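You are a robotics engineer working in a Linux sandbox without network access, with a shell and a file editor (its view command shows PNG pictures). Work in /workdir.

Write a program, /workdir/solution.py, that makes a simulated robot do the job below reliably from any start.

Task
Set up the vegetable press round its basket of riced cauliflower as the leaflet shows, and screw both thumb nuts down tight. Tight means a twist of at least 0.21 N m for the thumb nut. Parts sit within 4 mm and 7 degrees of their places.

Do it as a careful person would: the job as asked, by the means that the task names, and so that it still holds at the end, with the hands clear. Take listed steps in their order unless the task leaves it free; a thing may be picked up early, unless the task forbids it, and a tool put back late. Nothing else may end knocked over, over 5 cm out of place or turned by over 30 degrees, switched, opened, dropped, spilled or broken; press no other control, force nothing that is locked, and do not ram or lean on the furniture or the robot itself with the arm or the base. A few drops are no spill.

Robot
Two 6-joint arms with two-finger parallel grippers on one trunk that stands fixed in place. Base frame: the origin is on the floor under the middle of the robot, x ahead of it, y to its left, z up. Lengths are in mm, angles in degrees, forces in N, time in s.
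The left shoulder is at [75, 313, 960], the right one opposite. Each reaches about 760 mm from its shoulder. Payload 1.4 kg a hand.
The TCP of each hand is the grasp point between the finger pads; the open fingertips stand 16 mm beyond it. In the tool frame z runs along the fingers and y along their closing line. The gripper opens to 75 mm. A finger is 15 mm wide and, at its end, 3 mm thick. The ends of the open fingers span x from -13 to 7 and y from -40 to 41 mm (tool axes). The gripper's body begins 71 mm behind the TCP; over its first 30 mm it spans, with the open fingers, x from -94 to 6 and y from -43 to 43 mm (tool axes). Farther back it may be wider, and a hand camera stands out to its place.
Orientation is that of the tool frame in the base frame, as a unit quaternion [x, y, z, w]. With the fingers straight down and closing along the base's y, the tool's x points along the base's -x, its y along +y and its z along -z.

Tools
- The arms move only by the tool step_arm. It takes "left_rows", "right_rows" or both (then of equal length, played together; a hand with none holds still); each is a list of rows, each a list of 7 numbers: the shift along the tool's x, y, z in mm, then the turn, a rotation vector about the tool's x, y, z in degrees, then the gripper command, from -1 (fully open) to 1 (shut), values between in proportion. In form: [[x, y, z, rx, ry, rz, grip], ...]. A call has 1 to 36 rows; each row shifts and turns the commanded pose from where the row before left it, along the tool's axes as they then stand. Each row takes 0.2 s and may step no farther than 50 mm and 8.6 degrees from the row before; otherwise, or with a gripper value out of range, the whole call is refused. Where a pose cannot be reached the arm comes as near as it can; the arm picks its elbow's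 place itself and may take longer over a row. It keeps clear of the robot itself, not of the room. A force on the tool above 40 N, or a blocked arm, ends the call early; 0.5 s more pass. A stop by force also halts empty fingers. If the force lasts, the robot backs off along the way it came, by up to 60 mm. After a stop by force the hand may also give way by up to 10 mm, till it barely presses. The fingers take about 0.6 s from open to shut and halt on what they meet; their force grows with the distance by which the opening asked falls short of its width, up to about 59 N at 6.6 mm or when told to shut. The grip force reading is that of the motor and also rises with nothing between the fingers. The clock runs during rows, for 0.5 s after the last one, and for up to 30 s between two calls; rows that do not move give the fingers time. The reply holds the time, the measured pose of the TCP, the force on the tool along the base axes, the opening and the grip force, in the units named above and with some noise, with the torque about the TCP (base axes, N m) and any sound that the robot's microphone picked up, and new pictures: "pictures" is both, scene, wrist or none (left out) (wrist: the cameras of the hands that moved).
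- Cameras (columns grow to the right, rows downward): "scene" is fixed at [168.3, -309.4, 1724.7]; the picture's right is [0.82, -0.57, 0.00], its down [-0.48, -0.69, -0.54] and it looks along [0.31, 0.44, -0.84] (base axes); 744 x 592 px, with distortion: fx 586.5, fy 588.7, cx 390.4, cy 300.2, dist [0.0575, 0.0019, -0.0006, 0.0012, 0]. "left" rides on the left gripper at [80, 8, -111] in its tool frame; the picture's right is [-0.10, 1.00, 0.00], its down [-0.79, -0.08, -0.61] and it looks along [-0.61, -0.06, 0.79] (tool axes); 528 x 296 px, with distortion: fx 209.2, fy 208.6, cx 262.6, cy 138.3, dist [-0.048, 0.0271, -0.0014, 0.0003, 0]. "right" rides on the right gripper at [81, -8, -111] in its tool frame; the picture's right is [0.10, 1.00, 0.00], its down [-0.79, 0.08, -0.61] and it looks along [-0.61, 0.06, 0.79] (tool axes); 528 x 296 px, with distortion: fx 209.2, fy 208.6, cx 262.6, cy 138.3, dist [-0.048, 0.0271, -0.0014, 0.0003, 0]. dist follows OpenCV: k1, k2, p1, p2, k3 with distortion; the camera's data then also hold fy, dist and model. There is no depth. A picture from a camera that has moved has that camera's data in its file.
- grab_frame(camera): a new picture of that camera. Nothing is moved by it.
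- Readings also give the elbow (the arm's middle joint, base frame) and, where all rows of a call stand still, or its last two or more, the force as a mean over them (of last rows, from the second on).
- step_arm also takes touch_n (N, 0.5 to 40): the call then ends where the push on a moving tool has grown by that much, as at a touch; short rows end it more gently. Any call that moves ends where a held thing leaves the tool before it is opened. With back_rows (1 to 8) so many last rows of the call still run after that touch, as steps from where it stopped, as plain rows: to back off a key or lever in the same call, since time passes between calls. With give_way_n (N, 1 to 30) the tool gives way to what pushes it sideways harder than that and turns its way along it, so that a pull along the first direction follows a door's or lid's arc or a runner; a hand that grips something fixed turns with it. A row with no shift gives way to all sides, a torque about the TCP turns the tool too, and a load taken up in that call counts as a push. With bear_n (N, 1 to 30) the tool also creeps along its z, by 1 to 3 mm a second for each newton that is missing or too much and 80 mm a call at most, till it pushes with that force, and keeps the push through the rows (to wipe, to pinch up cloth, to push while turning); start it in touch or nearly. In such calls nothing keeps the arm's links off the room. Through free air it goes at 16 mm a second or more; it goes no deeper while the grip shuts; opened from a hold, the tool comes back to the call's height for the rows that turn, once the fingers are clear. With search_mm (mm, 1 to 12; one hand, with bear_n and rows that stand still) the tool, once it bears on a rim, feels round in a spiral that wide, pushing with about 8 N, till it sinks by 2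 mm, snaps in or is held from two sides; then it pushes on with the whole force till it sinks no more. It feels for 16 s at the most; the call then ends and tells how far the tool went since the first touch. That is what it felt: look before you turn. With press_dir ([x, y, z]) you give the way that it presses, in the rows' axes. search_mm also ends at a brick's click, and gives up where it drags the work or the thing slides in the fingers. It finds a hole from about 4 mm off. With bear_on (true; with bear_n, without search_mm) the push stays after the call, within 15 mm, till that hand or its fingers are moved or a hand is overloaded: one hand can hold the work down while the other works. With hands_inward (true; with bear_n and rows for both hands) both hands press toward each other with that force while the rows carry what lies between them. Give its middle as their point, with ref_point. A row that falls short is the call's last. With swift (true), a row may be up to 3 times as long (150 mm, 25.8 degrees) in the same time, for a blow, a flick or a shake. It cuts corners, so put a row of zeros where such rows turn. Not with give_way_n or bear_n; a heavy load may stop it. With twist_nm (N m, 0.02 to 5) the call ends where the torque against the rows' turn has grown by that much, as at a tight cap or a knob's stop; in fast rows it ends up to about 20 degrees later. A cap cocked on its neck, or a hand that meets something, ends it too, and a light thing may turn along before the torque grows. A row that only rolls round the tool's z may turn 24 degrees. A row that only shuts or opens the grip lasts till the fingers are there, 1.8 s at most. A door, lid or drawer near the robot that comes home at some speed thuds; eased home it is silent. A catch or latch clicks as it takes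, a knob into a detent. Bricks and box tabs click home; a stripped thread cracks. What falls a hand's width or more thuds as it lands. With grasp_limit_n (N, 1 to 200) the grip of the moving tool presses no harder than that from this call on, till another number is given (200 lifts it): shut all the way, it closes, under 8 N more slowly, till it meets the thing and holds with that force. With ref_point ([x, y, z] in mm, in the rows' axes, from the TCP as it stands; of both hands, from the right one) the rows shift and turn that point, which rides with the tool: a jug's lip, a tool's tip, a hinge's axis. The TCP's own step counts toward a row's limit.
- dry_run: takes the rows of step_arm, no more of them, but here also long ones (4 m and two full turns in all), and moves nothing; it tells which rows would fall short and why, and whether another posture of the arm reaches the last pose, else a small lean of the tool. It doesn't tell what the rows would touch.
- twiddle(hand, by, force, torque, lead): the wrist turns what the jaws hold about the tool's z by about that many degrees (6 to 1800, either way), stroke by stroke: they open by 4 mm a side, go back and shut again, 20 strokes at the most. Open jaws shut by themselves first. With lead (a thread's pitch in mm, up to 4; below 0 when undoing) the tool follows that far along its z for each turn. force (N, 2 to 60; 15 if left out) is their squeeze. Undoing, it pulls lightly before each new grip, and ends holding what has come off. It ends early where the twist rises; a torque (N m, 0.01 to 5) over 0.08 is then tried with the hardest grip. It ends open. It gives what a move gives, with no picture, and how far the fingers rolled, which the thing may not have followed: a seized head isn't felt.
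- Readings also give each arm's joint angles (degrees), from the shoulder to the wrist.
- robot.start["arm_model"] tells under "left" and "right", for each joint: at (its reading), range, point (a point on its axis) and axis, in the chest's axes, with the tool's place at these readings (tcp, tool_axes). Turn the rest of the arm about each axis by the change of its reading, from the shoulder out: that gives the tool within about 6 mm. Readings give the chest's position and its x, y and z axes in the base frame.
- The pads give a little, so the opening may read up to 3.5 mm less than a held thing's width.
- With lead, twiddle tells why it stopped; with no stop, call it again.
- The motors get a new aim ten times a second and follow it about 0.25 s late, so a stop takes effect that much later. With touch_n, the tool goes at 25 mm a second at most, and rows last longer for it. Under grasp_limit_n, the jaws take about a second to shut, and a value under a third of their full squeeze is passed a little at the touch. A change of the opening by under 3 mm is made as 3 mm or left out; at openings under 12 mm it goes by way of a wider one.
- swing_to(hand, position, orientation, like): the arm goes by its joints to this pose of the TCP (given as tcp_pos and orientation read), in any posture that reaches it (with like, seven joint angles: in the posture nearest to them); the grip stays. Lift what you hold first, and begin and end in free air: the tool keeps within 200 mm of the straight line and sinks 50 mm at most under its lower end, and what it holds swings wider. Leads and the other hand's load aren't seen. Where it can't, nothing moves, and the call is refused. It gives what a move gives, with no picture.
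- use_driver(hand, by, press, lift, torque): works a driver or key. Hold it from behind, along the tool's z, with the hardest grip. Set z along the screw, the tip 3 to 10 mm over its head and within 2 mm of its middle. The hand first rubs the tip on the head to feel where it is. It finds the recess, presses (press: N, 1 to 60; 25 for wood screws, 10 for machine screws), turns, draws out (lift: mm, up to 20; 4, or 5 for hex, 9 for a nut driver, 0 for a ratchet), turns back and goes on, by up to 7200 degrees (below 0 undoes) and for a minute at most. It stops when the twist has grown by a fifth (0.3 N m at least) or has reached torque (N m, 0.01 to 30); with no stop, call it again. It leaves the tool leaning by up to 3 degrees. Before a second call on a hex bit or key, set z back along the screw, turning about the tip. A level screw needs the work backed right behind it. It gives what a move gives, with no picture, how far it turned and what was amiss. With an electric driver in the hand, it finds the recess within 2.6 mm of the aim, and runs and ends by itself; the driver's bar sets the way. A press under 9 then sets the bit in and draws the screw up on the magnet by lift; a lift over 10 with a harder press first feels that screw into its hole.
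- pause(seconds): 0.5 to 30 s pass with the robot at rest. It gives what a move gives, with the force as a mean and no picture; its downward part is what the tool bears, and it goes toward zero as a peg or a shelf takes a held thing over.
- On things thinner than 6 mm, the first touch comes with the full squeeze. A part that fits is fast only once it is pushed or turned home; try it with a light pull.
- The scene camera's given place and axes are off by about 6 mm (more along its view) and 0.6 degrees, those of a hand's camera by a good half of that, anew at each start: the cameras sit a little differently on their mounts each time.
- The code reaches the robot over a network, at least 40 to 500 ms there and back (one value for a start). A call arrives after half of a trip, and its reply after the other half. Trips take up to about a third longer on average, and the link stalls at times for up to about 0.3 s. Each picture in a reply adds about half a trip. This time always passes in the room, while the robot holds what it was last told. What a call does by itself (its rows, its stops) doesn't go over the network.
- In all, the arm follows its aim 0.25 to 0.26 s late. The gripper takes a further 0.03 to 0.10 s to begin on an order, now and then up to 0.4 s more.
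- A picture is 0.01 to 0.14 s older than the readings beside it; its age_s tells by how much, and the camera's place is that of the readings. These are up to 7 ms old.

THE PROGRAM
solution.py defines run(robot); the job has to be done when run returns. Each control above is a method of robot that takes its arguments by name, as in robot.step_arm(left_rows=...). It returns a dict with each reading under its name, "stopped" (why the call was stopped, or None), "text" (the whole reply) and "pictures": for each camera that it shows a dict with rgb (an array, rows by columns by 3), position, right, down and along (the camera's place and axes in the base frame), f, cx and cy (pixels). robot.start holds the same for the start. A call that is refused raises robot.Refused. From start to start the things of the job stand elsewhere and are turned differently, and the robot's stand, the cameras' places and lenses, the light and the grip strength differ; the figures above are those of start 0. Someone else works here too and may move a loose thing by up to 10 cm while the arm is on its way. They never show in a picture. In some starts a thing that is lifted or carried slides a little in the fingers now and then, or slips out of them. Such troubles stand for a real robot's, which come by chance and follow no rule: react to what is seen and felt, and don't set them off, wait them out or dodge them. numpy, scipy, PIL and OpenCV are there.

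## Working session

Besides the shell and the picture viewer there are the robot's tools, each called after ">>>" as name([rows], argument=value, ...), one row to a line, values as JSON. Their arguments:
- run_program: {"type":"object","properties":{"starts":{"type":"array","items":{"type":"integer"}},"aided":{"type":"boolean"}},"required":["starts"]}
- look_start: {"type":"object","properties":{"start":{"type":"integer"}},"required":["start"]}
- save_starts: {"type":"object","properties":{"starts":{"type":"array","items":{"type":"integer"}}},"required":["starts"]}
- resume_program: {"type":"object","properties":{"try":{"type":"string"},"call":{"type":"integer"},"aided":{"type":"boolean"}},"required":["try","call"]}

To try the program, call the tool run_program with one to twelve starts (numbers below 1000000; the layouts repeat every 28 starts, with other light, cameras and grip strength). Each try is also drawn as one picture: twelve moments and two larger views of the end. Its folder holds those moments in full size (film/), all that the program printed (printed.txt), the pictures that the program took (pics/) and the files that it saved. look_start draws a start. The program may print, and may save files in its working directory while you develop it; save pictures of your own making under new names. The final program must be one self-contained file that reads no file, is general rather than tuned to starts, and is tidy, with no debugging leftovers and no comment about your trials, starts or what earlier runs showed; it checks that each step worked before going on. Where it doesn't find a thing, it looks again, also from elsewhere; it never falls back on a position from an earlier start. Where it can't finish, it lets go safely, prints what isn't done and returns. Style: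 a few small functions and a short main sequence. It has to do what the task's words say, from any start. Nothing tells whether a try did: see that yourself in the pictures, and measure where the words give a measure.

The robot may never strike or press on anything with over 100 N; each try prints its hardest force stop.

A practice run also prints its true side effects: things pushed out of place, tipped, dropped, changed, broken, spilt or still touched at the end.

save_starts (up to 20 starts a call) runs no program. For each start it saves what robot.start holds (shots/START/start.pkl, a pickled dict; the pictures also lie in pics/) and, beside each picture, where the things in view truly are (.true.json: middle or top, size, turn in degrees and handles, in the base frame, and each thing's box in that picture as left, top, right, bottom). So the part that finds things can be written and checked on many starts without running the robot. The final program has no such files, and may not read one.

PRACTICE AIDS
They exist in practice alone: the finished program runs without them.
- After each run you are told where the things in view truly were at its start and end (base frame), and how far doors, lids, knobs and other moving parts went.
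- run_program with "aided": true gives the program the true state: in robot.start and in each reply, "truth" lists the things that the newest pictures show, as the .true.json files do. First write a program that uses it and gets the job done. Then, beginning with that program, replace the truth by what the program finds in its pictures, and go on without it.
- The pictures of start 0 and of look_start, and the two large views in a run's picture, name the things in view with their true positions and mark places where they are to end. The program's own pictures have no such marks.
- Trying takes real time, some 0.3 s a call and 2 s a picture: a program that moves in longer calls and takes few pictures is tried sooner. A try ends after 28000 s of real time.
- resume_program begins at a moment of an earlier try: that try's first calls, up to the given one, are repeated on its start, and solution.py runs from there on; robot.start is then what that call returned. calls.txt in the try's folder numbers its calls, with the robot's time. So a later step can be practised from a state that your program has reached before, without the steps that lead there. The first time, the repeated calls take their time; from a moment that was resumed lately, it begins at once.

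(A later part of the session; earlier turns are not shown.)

```bash
cd /workdir && cat src/c_sight.py src/c_spot.py
```

```text
# ---------------------------------------------------------------- matching shapes to pictures

def hidden(shape, points, eye):
    """Which points the solids hide from the eye, all in the shape's frame."""
    rays = eye - points + 1e-6
    covered = np.zeros(points.shape[:-1], bool)

    def between(axis, low, high):
        a, b = (low + .15 - points[..., axis]) / rays[..., axis], (high - .15 - points[..., axis]) / rays[..., axis]
        return np.minimum(a, b), np.maximum(a, b)

    def within(x, radius):
        start, square = points[..., :2] - [x, 0], (rays[..., :2] ** 2).sum(-1)
        middle = -(start * rays[..., :2]).sum(-1) / square
        half = np.sqrt(np.maximum(middle ** 2 - ((start ** 2).sum(-1) - radius ** 2) / square, 0))
        return middle - half, middle + half

    for solid in shape:
        if isinstance(solid, Box):
            spans, bore = [between(0, -solid.half_x, solid.half_x), between(1, -solid.half_y, solid.half_y)], (9, 9)
        else:
            spans, bore = [within(solid.x, solid.radius - .15)], within(solid.x, solid.bore + .15)
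        enter, leave = np.swapaxes(spans + [between(2, solid.low, solid.high)], 0, 1)
        enter, leave = enter.max(0).clip(0), leave.min(0).clip(None, 1)
        covered |= (leave > enter) & ((bore[0] > enter) | (bore[1] < leave))
    return covered


def straight(a, b, spacing):
    """Points along an edge, each followed by the edge's direction."""
    a, b = np.array(a, float), np.array(b, float)
    count = 1 + int(norm(b - a) / spacing)
    return np.c_[a + np.outer((np.arange(count) + .5) / count, b - a), np.tile((b - a) / norm(b - a), (count, 1))]


def circle(x, radius, z, spacing):
    around = np.linspace(0, 2 * np.pi, max(10, int(2 * np.pi * radius / spacing)), False)
    cos, sin = np.cos(around), np.sin(around)
    return np.stack([x + radius * cos, radius * sin, 0 * cos + z, -sin, cos, 0 * cos], 1)


def outline(shape, eye, spacing):
    """The edges of a shape that the eye can see."""
    edges = []
    for solid in shape:
        levels = solid.low, solid.high
        if isinstance(solid, Box):
            posts = np.array([[1, 1], [-1, 1], [-1, -1], [1, -1]]) * solid[:2]
            edges += [straight([*a, z], [*b, z], spacing) for a, b in zip(posts, np.roll(posts, 1, 0)) for z in levels]
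        else:
            towards = eye[:2] - [solid.x, 0]
            sides = np.radians(heading(towards)) + np.array([1, -1]) * np.arccos(min(1, solid.radius / norm(towards)))
            posts = np.c_[solid.x + solid.radius * np.cos(sides), solid.radius * np.sin(sides)]
            edges += [circle(solid.x, radius, z, spacing) for radius in (solid.radius, solid.bore) if radius for z in levels]
        edges += [straight([*post, solid.low], [*post, solid.high], spacing) for post in posts]
    edges = np.vstack(edges)
    return edges[~hidden(shape, edges[:, :3], eye)]


def finger_outline(width):
    edges = []
    for side in (1, -1):
        outer = [[FRONT, side * (width / 2 + thickness), z] for z, thickness, _ in BLADE[:-1]]
        inner = [[back, side * width / 2, z] for z, _, back in BLADE[:-1]]
        chain = outer[::-1] + [[FRONT, side * width / 2, BLADE[0, 0]]] + inner
        edges += [straight(a, b, 2) for a, b in zip(chain, chain[1:])]
    return np.vstack(edges)


def sample(image, pixels, method=cv2.INTER_LINEAR):
    grid = pixels.reshape(-1, pixels.shape[-2], 2).astype(np.float32)
    values = [cv2.remap(image, part, None, method) for part in np.array_split(grid, 1 + len(grid) // 30000)]
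    return np.concatenate(values).reshape(pixels.shape[:-1] + image.shape[2:])


class View:
    """A picture from a hand's camera, with the arm's readings at that moment."""

    def __init__(self, arm, picture):
        self.arm, self.picture, self.width = arm, picture, arm.width
        self.joints, self.error, self.other_arm = arm.joints, np.zeros(6), arm.other.balls(arm.other.pose, arm.other.width)
        self.lab = cv2.cvtColor(picture['rgb'][:204].astype(np.float32) / 255, cv2.COLOR_RGB2Lab)
        self.mask_fingers()
        smooth = cv2.GaussianBlur(self.lab * np.float32([1, 1.5, 1.5]), (0, 0), .7) / 32
        dx, dy = cv2.Scharr(smooth, -1, 1, 0), cv2.Scharr(smooth, -1, 0, 1)
        xx, xy, yy = (dx * dx).sum(-1), 2 * (dx * dy).sum(-1), (dy * dy).sum(-1)
        peak = cv2.dilate(xx + yy, np.ones((5, 5))) + 3 * np.median(xx + yy) + 2
        self.tensor, self.field, self.fields = np.dstack([xx, xy, yy]), np.dstack([(xx - yy) / peak, xy / peak]), {}

    def mask_fingers(self):
        self.clear = np.zeros(self.lab.shape[:2], np.uint8)
        self.clear[2:-2, 2:-2] = 1
        for side in (1, -1):
            hull = np.array([[x, side * (self.width / 2 + y), z + 2] for z, thickness, back in BLADE
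                             for x in (FRONT + 1, back) for y in (-2, thickness + 3)])
            cv2.fillConvexPoly(self.clear, cv2.convexHull(self.project(carry(inv(self.arm.mount), hull)).astype(np.int32)), 0)

    @property
    def camera(self):
        return stepped(self.arm.tool_pose(self.joints) @ self.arm.mount, self.error)

    def project(self, points):
        """Pixels of points that are given in the camera's frame."""
        lens = self.picture
        k1, k2, p1, p2 = lens['dist'][:4]
        depth = points[..., 2].clip(5)
        x, y = points[..., 0] / depth, points[..., 1] / depth
        square = x * x + y * y
        scale = 1 + square * (k1 + k2 * square) + 2 * (p1 * y + p2 * x)
        return np.stack([lens['f'] * (x * scale + p2 * square) + lens['cx'], lens['fy'] * (y * scale + p1 * square) + lens['cy']], -1)

    def trace(self, pose, edges):
        """Pixels and normals of the edges of something at that pose in the camera's frame."""
        pixels = self.project(carry(pose, edges[..., :3]))
        along = self.project(carry(pose, edges[..., :3] + edges[..., 3:] / 2)) - pixels + 1e-9
        return pixels, along[..., ::-1] * [1, -1] / norm(along, axis=-1, keepdims=True)

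    def support(self, pose, edges, blur):
        """How plainly the picture shows each edge, give or take the blur: 1 at best, 0 by chance."""
        if blur not in self.fields:
            self.fields = {blur: cv2.GaussianBlur(self.field, (0, 0), blur) * np.hypot(1, blur / .9, dtype=np.float32)}
        pixels, normals = self.trace(pose.astype(np.float32), edges.astype(np.float32))
        field, x, y = sample(self.fields[blur], pixels), normals[..., 0], normals[..., 1]
        return (field[..., 0] * (x * x - y * y) + field[..., 1] * 2 * x * y).clip(-.5, 1)

    def nearest_edges(self, pixels, normals, reach):
        """How far along each normal the likeliest edge lies, and how much to trust it."""
        shifts, (x, y) = np.arange(-reach - 1, reach + 1.1, .25), normals.T
        tensors = sample(self.tensor, pixels[:, None] + shifts[:, None] * normals[:, None])
        profile = np.sqrt(abs((tensors * np.c_[x * x, x * y, y * y][:, None]).sum(-1)))
        profile = cv2.GaussianBlur(profile, (9, 1), 1.6)
        before, here, after = profile[:, :-2], profile[:, 1:-1], profile[:, 2:]
        merit = (here > before) * (here >= after) * here / (here + 4) * np.exp(-1.4 * (shifts[1:-1] / reach) ** 2)
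        best = np.arange(len(pixels)), merit.argmax(1)
        before, here, after = before[best], here[best], after[best]
        fraction = ((before - after) / (before - 2 * here + after - 1e-6)).clip(-1, 1)
        return shifts[best[1] + 1] + fraction / 8, (merit[best] > 0) * here ** 2 / (here ** 2 + 9)

    def shows(self, points, things):
        """Which points lie in the picture, hidden neither by an arm nor by one of the things."""
        camera, (middles, radii) = self.camera, self.other_arm
        rays, middles = carry(inv(camera), points), carry(inv(camera), middles)
        shown = sample(self.clear, self.project(rays[:, None]))[:, 0] > 0
        rays, points = rays[shown], points[shown]
        squares, products = (rays ** 2).sum(1, keepdims=True), rays @ middles.T
        share = (products / squares).clip(0, 1)
        covered = (share * (share * squares - 2 * products) < (radii + 2.5) ** 2 - (middles ** 2).sum(1)).any(1)
        for thing in things:
            middle = (inv(camera) @ [*thing.middle, 1])[:3]
            near = middle @ middle - (rays @ middle) ** 2 / squares[:, 0] < thing.size ** 2
            if near.any():
                covered[near] |= hidden(thing.shape, carry(inv(thing.pose), points[near]), (inv(thing.pose) @ camera)[:3, 3])
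        shown[shown] = ~covered
        return shown

    def edges(self, thing, things=(), coarse=1):
        """The edges of a thing that are in sight among the other things."""
        edges = outline(thing.shape, (inv(thing.pose) @ self.camera)[:3, 3], coarse * (1 + thing.radius / 30))
        return edges[self.shows(carry(thing.pose, edges[:, :3]), [other for other in things if other is not thing])]


def climb(score, middle, spread, blurs, count=300):
    """Random search for the values with the best score, which narrows as the blur shrinks."""
    rng, scatter = np.random.default_rng(0), np.diag(np.square(spread))
    for blur in blurs:
        trials = rng.multivariate_normal(middle, scatter, count)
        best = trials[np.argsort(-score(trials, blur))[:count // 15]]
        middle, scatter = best.mean(0), .75 * (best - middle).T @ (best - middle) / len(best) + .15 * scatter
    return middle


def fit(sightings, poses_for, values, spread, reaches):
    """Adjusts values until the sighted edges lie on edges of the pictures.

    A sighting is a view and the edges of something in it; poses_for(values) gives each sighting's pose
    in its camera's frame. The spread tells how far from zero each value may be expected.
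    """
    values, prior = np.array(values, float), np.diag(np.asarray(spread, float) ** -2)
    for reach in reaches:
        poses = poses_for(values)
        slopes = np.stack([step_between(poses, poses_for(values + nudge)) * 100 for nudge in np.eye(len(values)) / 100], -1)
        rows = [np.zeros((0, len(values) + 2))]
        for (view, edges), pose, slope in zip(sightings, poses, slopes):
            if len(edges):
                pixels, normals = view.trace(pose, edges)
                moved = view.project(carry(stepped(pose, np.eye(6) / 100), edges[:, :3])) - pixels
                rows.append(np.column_stack([(100 * moved * normals).sum(-1).T @ slope, *view.nearest_edges(pixels, normals, reach)]))
        rows, change = np.vstack(rows), 0 * values
        effect, misses, trust = rows[:, :-2], rows[:, -2], rows[:, -1]
        for _ in range(5):
            weighted = effect.T * trust / (1 + ((misses - effect @ change) / (.3 * reach)) ** 2)
            change = np.linalg.solve(weighted @ effect + prior, weighted @ misses - prior @ values)
        values += change
    return values


def matcher(views, thing, things=(), coarse=2):
    """A function that tells how well the views bear out the thing at poses near its own."""
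    sightings = [(view, inv(view.camera), view.edges(thing, things, coarse)) for view in views]
    count = 8 + sum(len(edges) for *_, edges in sightings)
    return lambda poses, blur: sum((view.support(seen @ poses, edges, blur).sum(-1) for view, seen, edges in sightings if len(edges)),
                                   np.zeros(poses.shape[:-2])) / count


VIEW_SPREAD = np.array([.8, .8, .8, .15, .15, .15])


def refine(views, thing, things, spread, blurs):
    """Moves the thing, within about the spread, to where the views show it; returns how well they do."""
    match, rough = matcher(views, thing, things), Thing(thing.name, thing.pose)
    nudge = climb(lambda nudges, blur: match(rough.nudged(nudges), blur) - .004 * ((nudges / spread) ** 2).sum(1), np.zeros(6), spread, blurs)
    thing.pose, cameras = rough.nudged(nudge), np.array([view.camera for view in views])
    values = fit([(view, view.edges(thing, things)) for view in views],
                 lambda values: inv(stepped(cameras, values[6:].reshape(-1, 6))) @ rough.nudged(values[:6]),
                 np.r_[nudge, np.zeros(6 * len(views))], np.r_[spread, np.tile(VIEW_SPREAD, len(views) - 1), VIEW_SPREAD / 4], (2, 1.5, 1.5, 1))
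    thing.pose = rough.nudged(values[:6])
    return matcher(views, thing, things)(thing.pose, 1)


def colours(views, points):
    """Lightness, a and b of the points in each view, and whether that view shows them."""
    pixels = [view.project(carry(inv(view.camera), points)) for view in views]
    lab = np.array([sample(view.lab, spots) for view, spots in zip(views, pixels)])
    return *np.moveaxis(lab, -1, 0), np.array([sample(view.clear, spots) for view, spots in zip(views, pixels)])


def table_grid(spacing, height):
    x, y = np.mgrid[100:860:spacing, -720:760:spacing]
    return np.dstack([x, y, 0 * x + height]).astype(float)


def coloured_slab(views, name, has_colour, yaws):
    """The rough pose of the slab whose top best covers a patch of its colour."""
    slab = SHAPES[name][0]
    grid = table_grid(8, TABLE + slab.high)
    _, a, b, shown = colours(views, grid)
    votes = (shown * (has_colour(grid, a, b) - .3)).sum(0) / (shown.sum(0) + .5)
    around = np.dstack([*np.mgrid[-240:241:8, -240:241:8], np.zeros((61, 61))])
    masks = [(abs(carry(frame(yaw=-yaw), around)[..., :2]) < slab[:2]).all(-1) for yaw in yaws]
    scores = np.array([cv2.filter2D(votes, -1, mask / mask.sum(), borderType=cv2.BORDER_CONSTANT) for mask in masks])
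    if scores.max() < .08:
        raise Failed(f'the {name} is not to be seen')
    turn, row, column = np.unravel_index(scores.argmax(), scores.shape)
    return Thing(name, frame(*grid[row, column, :2], TABLE, yaw=yaws[turn]))


# ---------------------------------------------------------------- calibration

ERROR_SPREAD = np.array([.7, 1, 1, 2.5, 2.5, 2, 10, 5, 3, .5, 1, .01, 3, 3, 5, .25, .25, .25])


def slid(pose, values):
    """The pose, slid and turned on the table."""
    return frame(*pose[:3, 3]) @ frame(values[..., 0], values[..., 1], yaw=values[..., 2]) @ frame(*-pose[:3, 3]) @ pose


def slide_into_place(views, thing, spread, blurs, things=()):
    """Slides the thing on the table to where the views show it; returns how well they do."""
    match = matcher(views, thing, things, 3)
    thing.pose = slid(thing.pose, climb(lambda slides, blur: match(slid(thing.pose, slides), blur), np.zeros(3), spread, blurs))
    return match(thing.pose, 1)


def calibrate_mount(arm, views):
    """Finds where the camera sits from where the fingers appear."""
    shifts = np.stack(combos(np.arange(-10, 11), np.arange(-10, 11), np.arange(-15, 16, 3), 0, 0, 0), 1)
    tools = inv(stepped(arm.read_mount, shifts))
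    scores = sum(view.support(tools, finger_outline(view.width)[::3], 1).mean(1) for view in views)
    arm.errors[12:] = shifts[scores.argmax()]
    for view in views:
        view.mask_fingers()


def calibrate_roughly(arm, views, base):
    """Searches for the arm's errors and the base's pose that explain the views; returns that pose."""
    mount, edges = arm.errors[12:], [outline(base.shape, (inv(base.pose) @ view.camera)[:3, 3], 25) for view in views]

    def score(trials, blur):
        arm.errors = np.c_[trials[:, :6], np.zeros((len(trials), 6)), np.tile(mount, (len(trials), 1))]
        poses = slid(base.pose, trials[:, 6:])
        return np.mean([view.support(inv(view.camera) @ poses, some, blur).mean(1) for view, some in zip(views, edges)], 0)

    best = climb(score, np.zeros(9), np.r_[ERROR_SPREAD[:6], 15, 15, 5], np.repeat([9, 6, 4, 3, 2, 1], 4), 900)
    arm.errors = np.r_[best[:6], np.zeros(6), mount]
    return slid(base.pose, best[6:])


def calibrate(arms, views, landmarks, things, reaches):
    """Fits the arms' errors and the landmarks' places on the table to all the views."""
    starts = [landmark.pose for landmark in landmarks]
    views = [view for arm in arms for view in views if view.arm is arm]

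    def poses_for(values):
        cameras = []
        for arm, errors in zip(arms, values[:36].reshape(2, 18)):
            arm.errors = errors.copy()
            cameras += list(inv(arm.tool_pose(np.array([view.joints for view in views if view.arm is arm])) @ arm.mount))
        for landmark, start, slide in zip(landmarks, starts, values[36:].reshape(-1, 3)):
            landmark.pose = slid(start, slide)
        tools = {arm: inv(arm.mount) for arm in arms}
        return np.concatenate([cameras @ landmark.pose for landmark in landmarks] + [[tools[view.arm] for view in views]])

    sightings = [(view, view.edges(landmark, things)) for landmark in landmarks for view in views]
    sightings += [(view, finger_outline(view.width)[::3]) for view in views]
    values = np.concatenate([arm.errors for arm in arms] + [np.zeros(3 * len(landmarks))])
    poses_for(fit(sightings, poses_for, values, np.r_[ERROR_SPREAD, ERROR_SPREAD, [50, 50, 20] * len(landmarks)] / 5, reaches))


# ---------------------------------------------------------------- spotting loose parts

# Each part's colour (Lab) and the angles by which it can lie tipped.
LOOKS = {'drip pan': ((70, 1, 1), (0,)), 'drain grid': ((54, -27, 22), (0,)), 'basket': ((44, 1, 12), (0,)),
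         'press plate': ((82, 1, 6), (0,)), 'pusher block': ((32, 10, 15), (0, 0, 90)), 'cross bar': ((50, 12, 28), (0,)),
         'spring': ((48, 2, 6), (0, 90, 90)), 'collar': ((42, 4, 36), (0, 0, 30)), 'thumb nut': ((24, 1, 1), (0, 46, 90, 180))}
EYES = frame(*combos(0, 0, 0, 0, np.arange(6, 180, 12), np.arange(0, 360, 20)))


@cache
def templates(name):
    """The same number of a part's edges as seen from each side, in order round its middle."""
    part, found = Thing(name, frame()), []
    shape = [Tube(part.radius, z, z + 12) for z in (0, 12, 24)] if name == 'spring' else part.shape
    for eye in EYES:
        edges = outline(shape, part.middle + 300 * eye[:3, 2], .7 + part.radius / 30) - [*part.middle, 0, 0, 0]
        found.append(edges[np.argsort(heading(edges[:, :3] @ eye[:3, :3]))[np.linspace(0, len(edges) - 1, 32).astype(int)]])
    return np.float32(found)


def likeness(views, name, poses, things, blur):
    """How well the views bear out a part's edges all round, and its colour, with its middle at each of many poses."""
    colour, total, weights = np.float32(LOOKS[name][0]), np.zeros((len(poses), 6)), np.full((len(poses), 1), .3)
    for view in views:
        shown = view.shows(poses[:, :3, 3], things)
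        if shown.any():
            seen = (inv(view.camera) @ poses[shown]).astype(np.float32)
            edges = templates(name)[((seen[:, None, :3, 3] @ seen[:, :3, :3])[:, 0] @ EYES[:, :3, 2].T).argmin(1)]
            quarters = view.support(seen, edges, blur).reshape(-1, 4, 8).mean(2)
            lab = sample(view.lab, view.project(carry(seen, np.hstack([.65 * edges[:, ::4, :3], 1.8 * edges[:, ::4, :3]]))))
            tints = np.exp(-(lab - colour) ** 2 @ (np.float32([8, 3, 5]) + abs(colour) / 4) ** -2 / 2).reshape(-1, 2, 8).mean(2)
            weight = (250 / norm(seen[:, :3, 3:], axis=1).clip(200)) ** 2
            total[shown] += weight * np.c_[quarters, tints]
            weights[shown] += weight
    *quarters, inside, outside = (total / weights).T
    return (np.mean(quarters, 0) + np.min(quarters, 0)) / 2 + .5 * inside - .3 * outside * (name != 'cross bar')


def ground(points, slabs):
    """The height of the table, or of a slab on it, under each point."""
    heights = np.full(points.shape[:-1], float(TABLE))
    for slab in slabs:
        box = slab.shape[0]
        heights[(abs((points - slab.pose[:3, 3]) @ slab.pose[:3, :2]) < box[:2]).all(-1)] = TABLE + box.high + ROUNDING
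    return heights


def candidates(views, name, spots, slabs, things):
    """The likeliest places of a part near these spots, with their likeness, best first."""
    rng, part = np.random.default_rng(0), Thing(name, frame())
    skin, found = part.skin() - part.middle, []

    def thrown(places):
        return frame(*places[:, :2].T, pitch=rng.choice(LOOKS[name][1], len(places)), yaw=rng.uniform(0, 360, len(places)))

    poses = thrown(spots)
    for blur, count in zip(np.geomspace(2 + part.size / 25, 1, 8), (300, 100, 60, 40, 30, 20, 20, 20)):
        points = carry(poses, skin)
        poses[:, 2, 3] += (ground(points, slabs) - points[..., 2]).max(1)
        poses = poses[np.min([thing.distance(poses[:, :3, 3]) for thing in things], 0) > min(part.radius, part.height / 2) - 3]
        scores = likeness(views, name, poses, things, blur)
        order = np.argsort(-scores)
        kinds = np.c_[poses[order, :2, 3] / 25, poses[order, :3, 2] * 1.2].round()
        best = order[np.sort(np.unique(kinds, axis=0, return_index=True)[1])[:count]]
        found = [(scores[k], Thing(name, poses[k] @ frame(z=-part.height / 2))) for k in best]
        parents = poses[np.resize(best, int(300 * count ** .5))]
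        nudges = frame(*rng.normal(0, blur * np.r_[1.2, 1.2, 0, np.array([35, 35, 70]) / part.size], (len(parents), 6)).T)
        children = rigid((nudges @ parents)[:, :3, :3], (nudges + parents)[:, :3, 3])
        poses = np.concatenate([poses[best], children, thrown(children[:10 * count, :3, 3])])
    return found
```

```bash
cd /workdir && cat src/d_bench.py src/e_handling.py
```

```text
# ---------------------------------------------------------------- the bench

# Poses of the left tool (x, y, yaw, tilt) high above everything; the right one's are their mirror images.
LOOKOUTS = [(230, 200, 20, 18), (250, 170, -15, 18), (280, 200, -70, 24), (260, 260, -40, 17), (250, 300, 0, 16)]


def lookout(arm, x, y, yaw, tilt):
    return frame(x, arm.side * y, 1050, pitch=180 - tilt, yaw=arm.side * yaw)


class Bench:
    """The two arms and what they have found out about the things on the table."""

    def __init__(self, robot):
        self.arms = left, right = Arm(robot, 'left'), Arm(robot, 'right')
        left.other, right.other = right, left
        self.furniture = [Thing('stand', frame())]
        self.base, self.boards, self.loose, self.fitted = None, [], [], []
        self.rng = np.random.default_rng(0)

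    @property
    def things(self):
        return [self.base] + self.boards + self.loose + self.fitted

    def obstacles(self, arm):
        return [thing for thing in self.furniture + self.things if thing is not arm.load] + [arm.other]

    def move(self, arm, goal):
        arm.travel(goal, self.obstacles(arm))

    def park(self, arm):
        goal = lookout(arm, *LOOKOUTS[-1])
        if norm(step_between(arm.pose, goal)) > 30:
            self.move(arm, goal)

    def watch(self, arm, target, distance, earlier=(), count=1200):
        """Moves the arm's camera to a clear view of the target that differs from the earlier views."""
        draw, obstacles = self.rng.uniform, self.obstacles(arm)
        poses = frame(pitch=180 - draw(-10, 60, count), yaw=heading(target - arm.root[:3, 3]) + draw(-80, 80, count))
        poses = poses @ frame(roll=draw(-15, 15, count))
        farther = draw(0, 1, count) ** 2
        aims = arm.mount @ frame(roll=draw(10, 19, count) * 170 / distance, pitch=draw(-15, 15, count)) @ frame(z=distance * (1 + farther))
        poses[:, :3, 3] = target - (poses @ aims)[:, :3, 3]
        poses = poses[arm.gaps(poses, obstacles, arm.width).min(1) > 22]
        rays = (poses @ arm.mount)[:, :3, 3] - target
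        lengths = norm(rays, axis=1)
        rays /= lengths[:, None]
        sight = target + rays[:, None] * np.arange(50, distance, 12)[:, None]
        merit = np.min([obstacle.distance(sight) for obstacle in obstacles], (0, 2)).clip(-15, 15) / 20 - lengths / distance
        merit += 2 * rays[:, 2].clip(0, .6) - norm(poses[:, :3, 3] - arm.pose[:3, 3], axis=1) / 1500
        for view in earlier:
            before = view.camera[:3, 3] - target
            merit += norm(np.cross(rays, before / norm(before)), axis=1) * 1.5 / len(earlier)
        for pose in poses[np.argsort(-merit)[:4]]:
            try:
                self.move(arm, pose)
                return arm.look()
            except Failed:
                continue
        raise Failed(f'the {arm.name} hand finds no place to look from')

    def look_out(self):
        """Views of the whole table from high above."""
        views = []
        for arm in self.arms:
            arm.follow([frame(*arm.pose[:2, 3], 1050, pitch=155), lookout(arm, *LOOKOUTS[-1])])
        for arm in self.arms:
            for place in LOOKOUTS:
                arm.follow([lookout(arm, *place)])
                views.append(arm.look())
        return views

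    def find_base(self, views):
        """Finds the red base, and from it how far the arms' readings are off."""
        self.base = coloured_slab(views, 'base', lambda grid, a, b: (a - .9 * b > 4) & (a > 10), np.arange(-90, 90, 4))
        poses = []
        for arm in self.arms:
            own = [view for view in views if view.arm is arm]
            calibrate_mount(arm, own)
            poses.append(calibrate_roughly(arm, own, self.base))
        self.base.pose = stepped(poses[0], step_between(*poses) / 2)
        for arm, pose in zip(self.arms, poses):
            arm.errors[6:12] = step_between(arm.root, self.base.pose @ inv(pose) @ arm.root)
        calibrate(self.arms, views, [self.base], [], (3, 3, 2, 2, 1.5, 1.5))

    def find_furniture(self, views):
        """Finds the green boards on both sides, the leaflet behind the left one, and how far to the right the room may end."""
        for side in (1, -1):
            board = coloured_slab(views, 'board', lambda grid, a, b: (a < -1) & (a + .6 * b < 6) & (side * grid[..., 1] > side * self.base.pose[1, 3]),
                                  np.arange(-44, 45, 4))
            slide_into_place(views, board, [15, 15, 4], np.repeat([6, 4, 2, 1], 2))
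            self.boards.append(board)
        leaflet = Thing('leaflet', self.boards[0].pose @ frame(195, pitch=31))
        slide_into_place(views, leaflet, [15, 25, 4], np.repeat([9, 6, 4, 2, 1], 2))
        self.furniture += [leaflet, Thing('wall', self.boards[1].pose @ frame(y=-390))]

    def survey(self):
        """Looks over the table, first from above and then from closer by; returns the views."""
        views = self.look_out()
        self.find_base(views)
        self.find_furniture(views)
        self.furniture.append(Thing('unseen parts', frame(600, 0, TABLE)))
        for arm, board in zip(self.arms, self.boards):
            for count in range(4):
                views.append(self.watch(arm, self.base.pose[:3, 3] + [0, 0, 50], 290, views[-1 - count:]))
            for x, y in ((-130, -100), (30, -100), (170, -100), (130, 70), (-100, 70)):
                views.append(self.watch(arm, (board.pose @ [x, arm.side * y, 10, 1])[:3], 250, views[-1:]))
            self.park(arm)
        self.furniture.pop()
        for reaches in ((5, 4, 3, 3), (2, 2, 1.5, 1.5)):
            calibrate(self.arms, views, self.things, self.things, reaches)
        return views


# ---------------------------------------------------------------- taking and placing

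# How thick a part is where it is gripped, how high, how deep the fingers reach beyond, and how far off its axis.
Grip = namedtuple('Grip', 'width height depth aside along', defaults=((0,), (0,)))
GRIPS = {
    'drip pan': Grip(3.5, 24, 12, (66.2, -66.2)),
    'drain grid': Grip(4.2, 24, 8, (48.1, -48.1)),
    'basket': Grip(3, 74, 16, (43.5, -43.5)),
    'press plate': Grip(21, 26, 6),
    'pusher block': Grip(42, 44, 8),
    'cross bar': Grip(36, 12, 4, along=(0, 20, -20)),
    'spring': Grip(17, 26, 6),
    'collar': Grip(22, 7.5, 0),
    'thumb nut': Grip(31, 17, 3),
}
# Height of each part's foot above the table: where it first meets the press, and in its place.
SEATS = {'drip pan': (36, 30), 'drain grid': (54, 34), 'basket': (58, 40), 'press plate': (114, 90), 'pusher block': (124, 100),
         'cross bar': (235, 160), 'spring': (235, 178), 'collar': (235, 214), 'thumb nut': (235, 233)}
BACK_OFF = frame(z=-45)


def holds(name):
    """Poses of the part in the tool's frame in which it can be held, and their drawbacks."""
    grip = GRIPS[name]
    tilt, aside, along = combos(np.arange(-10, 111, 5), grip.aside, grip.along)
    tools = frame(along, aside, grip.height, pitch=202 - tilt) @ frame(z=grip.depth, pitch=-22) @ inv(PAD)
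    return inv(tools), ((tilt - 22) / 70) ** 2 + abs(along) / 100


def spins(name):
    """Turns that leave the part looking the same."""
    return frame(yaw=np.arange(0, 360, 180 if name == 'cross bar' else 10))


def risks(arm, ways, obstacles, width):
    """How cramped the arm is along each way (the first axis runs along it); infinite where it cannot pass."""
    gaps = arm.gaps(ways, obstacles, width).min(0)
    return np.where((gaps > [6, 3, -1.5]).all(-1), np.exp(-gaps / [30, 12, 3]) @ [2, 2, .5], np.inf)


def taking(bench, arm, part, some_holds):
    """For each hold, the best pose of the tool to take the part and its risk."""
    tools = part.pose @ spins(part.name) @ inv(some_holds)[:, None]
    risk = risks(arm, np.array([tools, tools @ BACK_OFF, frame(z=30) @ tools]), bench.obstacles(arm)[:-1], GRIPS[part.name].width + 20)
    return tools[np.arange(len(tools)), risk.argmin(1)], risk.min(1)


def placing(bench, arm, part, goal, rise, some_holds):
    """For each hold, the best pose of the tool to set the part down from that high over the goal, and its risk."""
    tools = goal @ spins(part.name) @ inv(some_holds)[:, None]
    ways = np.array([tools @ frame(z=-25)] + [frame(z=z) @ tools for z in np.linspace(0, rise, 3)])
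    risk = risks(arm, ways, [thing for thing in bench.obstacles(arm)[:-1] if thing is not part], GRIPS[part.name].width + 8)
    return tools[np.arange(len(tools)), risk.argmin(1)], risk.min(1)
```

```bash
cd /workdir && cat dev.py xdev.py rec.py mk.sh ed.py
```

```text
import os; os.environ["OMP_NUM_THREADS"]=os.environ["OPENBLAS_NUM_THREADS"]="1"
import glob,pickle,json,time,sys
for _f in sorted(glob.glob('/workdir/src/*.py')): exec(compile(open(_f).read(),_f,'exec'))
np.set_printoptions(suppress=True,linewidth=200,precision=2)
NAMES={'press base':'base','press basket':'basket','spring collar':'collar','parts board':'board','press leaflet':'leaflet'}
def true_things(lst):
    out=[]
    for t in lst:
        n=NAMES.get(t['name'],t['name'])
        T=frame(*t['centre'],yaw=t['yaw'],pitch=t['tilt'])@frame(z=-t['size'][2]/2)
        if n=='board': T=T@frame(yaw=90)
        if n=='leaflet': T=frame(*t['centre'][:2],740,yaw=t['yaw']+90)@frame(-95,pitch=31)
        if n in('base','board'): T[2,3]=740
        elif t['tilt']==0: T[2,3]=t['foot_top_z'][0]
        th=Thing(n,T);th.raw=t;out.append(th)
    return out
def layout(i):
    T={}
    for c in ('scene','left','right'):
        for t in json.load(open(f'/workdir/shots/{i%28}/pics/000_{c}.true.json'))['things']: T[(t['name'],tuple(t['centre']))]=t
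    return true_things(T.values())
class Fake:
    def __init__(s,i): s.start=pickle.load(open(f'/workdir/shots/{i}/start.pkl','rb'))
def load(run):
    p=glob.glob(f'/workdir/runs/{run}/log.pkl') or glob.glob(f'/workdir/runs/{run}*/log.pkl')
    L=pickle.load(open(p[0],'rb'))
    for n,k,o,t in L:
        if isinstance(o,dict) and o.get('pictures'):
            for c,p in o['pictures'].items(): p['rgb']=cv2.imdecode(p['rgb'],1)
    return L
def pics(L):
    out=[];last=L[0][2]
    for i,(n,k,o,t) in enumerate(L):
        if isinstance(o,dict) and 'left_tcp_pos' in o: last=o
        if isinstance(o,dict) and o.get('pictures'):
            for c,p in o['pictures'].items(): out.append(dict(p,cam=c,state=last,i=i,truth=o.get('truth')))
    return out
def mosaic(ims,cols,name,scale=1,labels=None):
    ims=[cv2.resize(np.ascontiguousarray(i),None,fx=scale,fy=scale,interpolation=cv2.INTER_CUBIC if scale>=1 else cv2.INTER_AREA) for i in ims]
    h=max(i.shape[0] for i in ims);w=max(i.shape[1] for i in ims)
    rows=-(-len(ims)//cols); M=np.zeros((rows*h,cols*w,3),np.uint8)
    for k,i in enumerate(ims):
        if labels is not None:
            cv2.putText(i,str(labels[k]),(3,13),0,.45,(0,0,0),3,cv2.LINE_AA);cv2.putText(i,str(labels[k]),(3,13),0,.45,(255,255,0),1,cv2.LINE_AA)
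        M[k//cols*h:k//cols*h+i.shape[0],k%cols*w:k%cols*w+i.shape[1]]=i
    cv2.imwrite('/workdir/v/'+name+'.png',M[:,:,::-1])
def overlay(v,items,centre=None,half=None,s=3):
    """items: (pose in camera, edges)"""
    if centre is None: u=np.zeros(2,int);size=(528*s,210*s)
    else: u=np.round(centre).astype(int)-half;size=(int(2*half*s),)*2
    im=cv2.warpAffine(v.picture['rgb'],np.array([[s,0,-u[0]*s],[0,s,-u[1]*s]],float),size,flags=cv2.INTER_CUBIC)
    for k,(P,E) in enumerate(items):
        for q in v.project(carry(P,E[:,:3])):
            if abs(q).max()<2000: cv2.circle(im,tuple(np.round((q-u)*s*16).astype(int).tolist()),12,[(0,255,255),(255,0,255),(255,255,0)][k%3],-1,cv2.LINE_AA,4)
    return im
cv2.setNumThreads(1)
class Log:
    def __init__(s,run):
        s.L=load(run);s.start=s.L[0][2] if s.L[0][2]['time']<5 else pickle.load(open(sorted(glob.glob(f'/workdir/runs/*_{run.split("_")[1]}/log.pkl'))[0],'rb'))[0][2];s.P=[p for p in pics(s.L) if p['cam']!='scene' and p['i']];s.arms={h:Arm(s,h) for h in('left','right')};s.n=int(run.split('start')[1]);s.arms['left'].other=s.arms['right'];s.arms['right'].other=s.arms['left']
        lag={h:0 for h in s.arms};q={h:a.joints[0] for h,a in s.arms.items()};s.lag=[]
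        for n,k,o,t in s.L:
            if 'left_tcp_pos' in o:
                for h,a in s.arms.items():
                    if h+'_rows' in k: a.reply=o;j=solve_joints(a.side,a.read_pose)[0];lag[h]=np.clip(lag[h]+q[h]-j,-SLACK[0],SLACK[0]);q[h]=j
            s.lag.append(dict(lag))
    def view(s,p):
        a=s.arms[p['cam']];a.reply=a.other.reply=p['state'];a.lag[0]=s.lag[p['i']][p['cam']];return View(a,p)
def runs(p): return sorted([os.path.basename(d) for d in glob.glob(f'/workdir/runs/{p}_*') if os.path.exists(d+'/log.pkl')])
_x=open('/workdir/xdev.py').read();exec(_x[_x.index('def truth_frame'):_x.index('def resumed')])
def trace(run,first,last=None,hand=None):
    L=load(run)
    for i,(n,k,o,t) in list(enumerate(L))[first:last]:
        for h in ('left','right'):
            if (h+'_rows' in k or k.get('hand')==h) and hand in(None,h):
                print(i,h[0],len(k.get(h+'_rows',[])),*[f'{x}={y}' for x,y in k.items() if 'rows' not in x and x!='press_dir'],o[h+'_tcp_pos'],o[h+'_wrist_force'],o[h+'_width'],o['stopped'] or '')

SURVEYS=['008_start0','015_start1','015_start2']+runs('025')+runs('026')+['008_start9','008_start16','008_start17','011_start8','015_start27']
def surveyed(run):
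    """bench without parts, survey views, true parts"""
    g=Log(run);arms=list(g.arms.values());N=[k for n,k,o,t in g.L if n=='note' and 'errors' in k]
    if N:
        b=Bench(g);T=[Thing(*x) for x in N[0]['things']];b.base=T[0];b.boards=T[1:3];b.furniture+=[Thing('leaflet', b.boards[0].pose @ frame(195, pitch=31))];E=N[0]['errors']
    else: b=restore(None,f'runs/{run}/ck/60.pkl');E=[a.errors for a in b.arms]
    for a,e in zip(arms,E): a.errors=e
    b.arms=arms;b.loose=[];V=[g.view(p) for p in g.P[:28]]
    if run<'025': calibrate(arms,V,b.things,b.things,(3,2,2,1.5))
    L=layout(g.n);M=truth_frame(b,L);T=[]
    for t in L:
        if t.name in GRIPS: t.pose=M@t.pose;T.append(t)
    return b,V,T
import pickle, time
np.set_printoptions(suppress=True,linewidth=200,precision=2)
NAMES={'press base':'base','press basket':'basket','spring collar':'collar','parts board':'board','press leaflet':'leaflet'}
def true_things(lst):
    out=[]
    for t in lst:
        n=NAMES.get(t['name'],t['name'])
        T=frame(*t['centre'],yaw=t['yaw'],pitch=t['tilt'])@frame(z=-t['size'][2]/2)
        if n=='board': T=T@frame(yaw=90)
        if n=='leaflet': T=frame(*t['centre'][:2],740,yaw=t['yaw']+90)@frame(-95,pitch=31)
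        if n in('base','board'): T[2,3]=740
        elif t['tilt']==0: T[2,3]=t['foot_top_z'][0]
        th=Thing(n,T);th.raw=t;out.append(th)
    return out
def layout(i):
    import json
    T={}
    for c in ('scene','left','right'):
        for t in json.load(open(f'/workdir/shots/{i%28}/pics/000_{c}.true.json'))['things']: T[(t['name'],tuple(t['centre']))]=t
    return true_things(T.values())
def say(a,t=''):
    o=a.reply
    print(f'[{a.robot.calls}]',t,a.name[0],a.pose[:3,3].round(1),o[a.name+'_wrist_force'],o[a.name+'_wrist_torque'],o[a.name+'_width'],o[a.name+'_gripper_force'],(o['stopped'] or '').split(':')[-1][:40],[l for l in o['text'].split('\n') if l and not l.startswith(('left','right','chest','time','stop'))] or '')
def run(robot):
    r=Rec(robot)
    try: main(r)
    finally: r.save()
def which(r):
    return min(range(28),key=lambda i:norm(layout(i)[0].pose[:2,3]-r.base.pose[:2,3])+sum(min(norm(t.pose[:2,3]-b.pose[:2,3]) for b in r.boards) for t in layout(i) if t.name=='board'))
def truth_frame(b,L):
    A=np.array([t.pose[:2,3] for t in [L[0]]+[t for t in L if t.name=='board']]);B=np.array([min([t.pose[:2,3] for t in [b.base]+b.boards],key=lambda q:norm(q-p)) for p in A])
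    a,c=(A-A.mean(0))@[1,1j],(B-B.mean(0))@[1,1j]
    return frame(*B.mean(0),yaw=np.angle((c*a.conj()).sum(),True))@frame(*-A.mean(0))
def seed(b,n):
    L=layout(n);M=truth_frame(b,L);b.loose=[Thing(t.name,M@t.pose) for t in L if t.name in GRIPS]
def checkpoint(b,tag):
    r=b.arms[0].robot;keep=[a.reply for a in b.arms]
    for a in b.arms: a.robot=None;a.reply={k:v for k,v in a.reply.items() if k!='pictures'}
    things=lambda L:[(t.name,t.pose) for t in L]
    S=dict(calls=r.calls,arms=[{k:v for k,v in a.__dict__.items() if k not in('other','load','robot')} for a in b.arms],loads=[b.loose.index(a.load) if a.load else None for a in b.arms],base=b.base.pose,**{k:things(getattr(b,k)) for k in('furniture','boards','loose','fitted')})
    for a,k in zip(b.arms,keep): a.robot=r;a.reply=k
    os.makedirs('ck',exist_ok=True);pickle.dump(S,open(f'ck/{r.calls}.pkl','wb'));print('CK',r.calls,tag)
def restore(r,path):
    S=pickle.load(open(path,'rb'));b=Bench.__new__(Bench);b.arms=(Arm.__new__(Arm),Arm.__new__(Arm));b.rng=np.random.default_rng(0);b.base=Thing('base',S['base'])
    for k in('furniture','boards','loose','fitted'): setattr(b,k,[Thing(*t) for t in S[k]])
    for a,o,d,l in zip(b.arms,b.arms[::-1],S['arms'],S['loads']): a.push=0;a.__dict__.update(d,robot=r,other=o,load=None if l is None else b.loose[l])
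    if r is not None: r.calls=S['calls']
    return b
def resumed(r):
    """the checkpoint whose readings are those of robot.start"""
    import glob
    if r.start['time']<5: return None
    def d(p):
        o=max((a['reply'] for a in pickle.load(open(p,'rb'))['arms']),key=lambda o:o['time'])
        return sum(norm(np.subtract(o[h+'_tcp_pos'],r.start[h+'_tcp_pos'])) for h in('left','right'))+abs(o['time']-r.start['time'])/5
    p=min(glob.glob('/workdir/runs/*/ck/*.pkl'),key=d);print('resumed',p[14:],round(d(p),1));return restore(r,p)
import pickle, time as _time, cv2 as _cv2
LIMIT=1500
class Rec:
    def __init__(s, robot):
        s.r=robot; s.start=robot.start; s.Refused=robot.Refused; s.log=[('start',{},s._pack(robot.start),_time.time())]; s.calls=0
    def _pack(s,o):
        if not isinstance(o,dict): return o
        o=dict(o)
        if o.get('pictures'):
            o['pictures']={c:{**p,'rgb':_cv2.imencode('.png',p['rgb'])[1]} for c,p in o['pictures'].items()}
        return o
    def __getattr__(s,n):
        f=getattr(s.r,n)
        def g(**k):
            if s.calls>LIMIT: raise SystemExit('LIMIT')
            o=f(**k); s.calls+=1; s.log.append((n,k,s._pack(o),_time.time())); return o
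        return g
    def note(s,**k): s.log.append(('note',k,{},_time.time()))
    def save(s): pickle.dump(s.log,open('log.pkl','wb'))
#!/bin/bash
( echo 'import os; os.environ["OMP_NUM_THREADS"]=os.environ["OPENBLAS_NUM_THREADS"]="1"'; cat src/*.py rec.py xdev.py "$@" ) > solution.py
def sub(f,a,b):
    f=f if '.' in f else sorted(__import__('glob').glob(f'/workdir/src/{f}*.py'))[0]
    s=open(f).read(); assert s.count(a)==1,(f,a,s.count(a)); open(f,'w').write(s.replace(a,b))
def span(f,a,z,b):
    """replace from a up to (not including) z; z=None: to the end"""
    f=f if '.' in f else sorted(__import__('glob').glob(f'/workdir/src/{f}*.py'))[0]
    s=open(f).read(); assert s.count(a)==1,(f,a,s.count(a)); i=s.index(a); j=s.index(z,i+1) if z else len(s); open(f,'w').write(s[:i]+b+s[j:])
```

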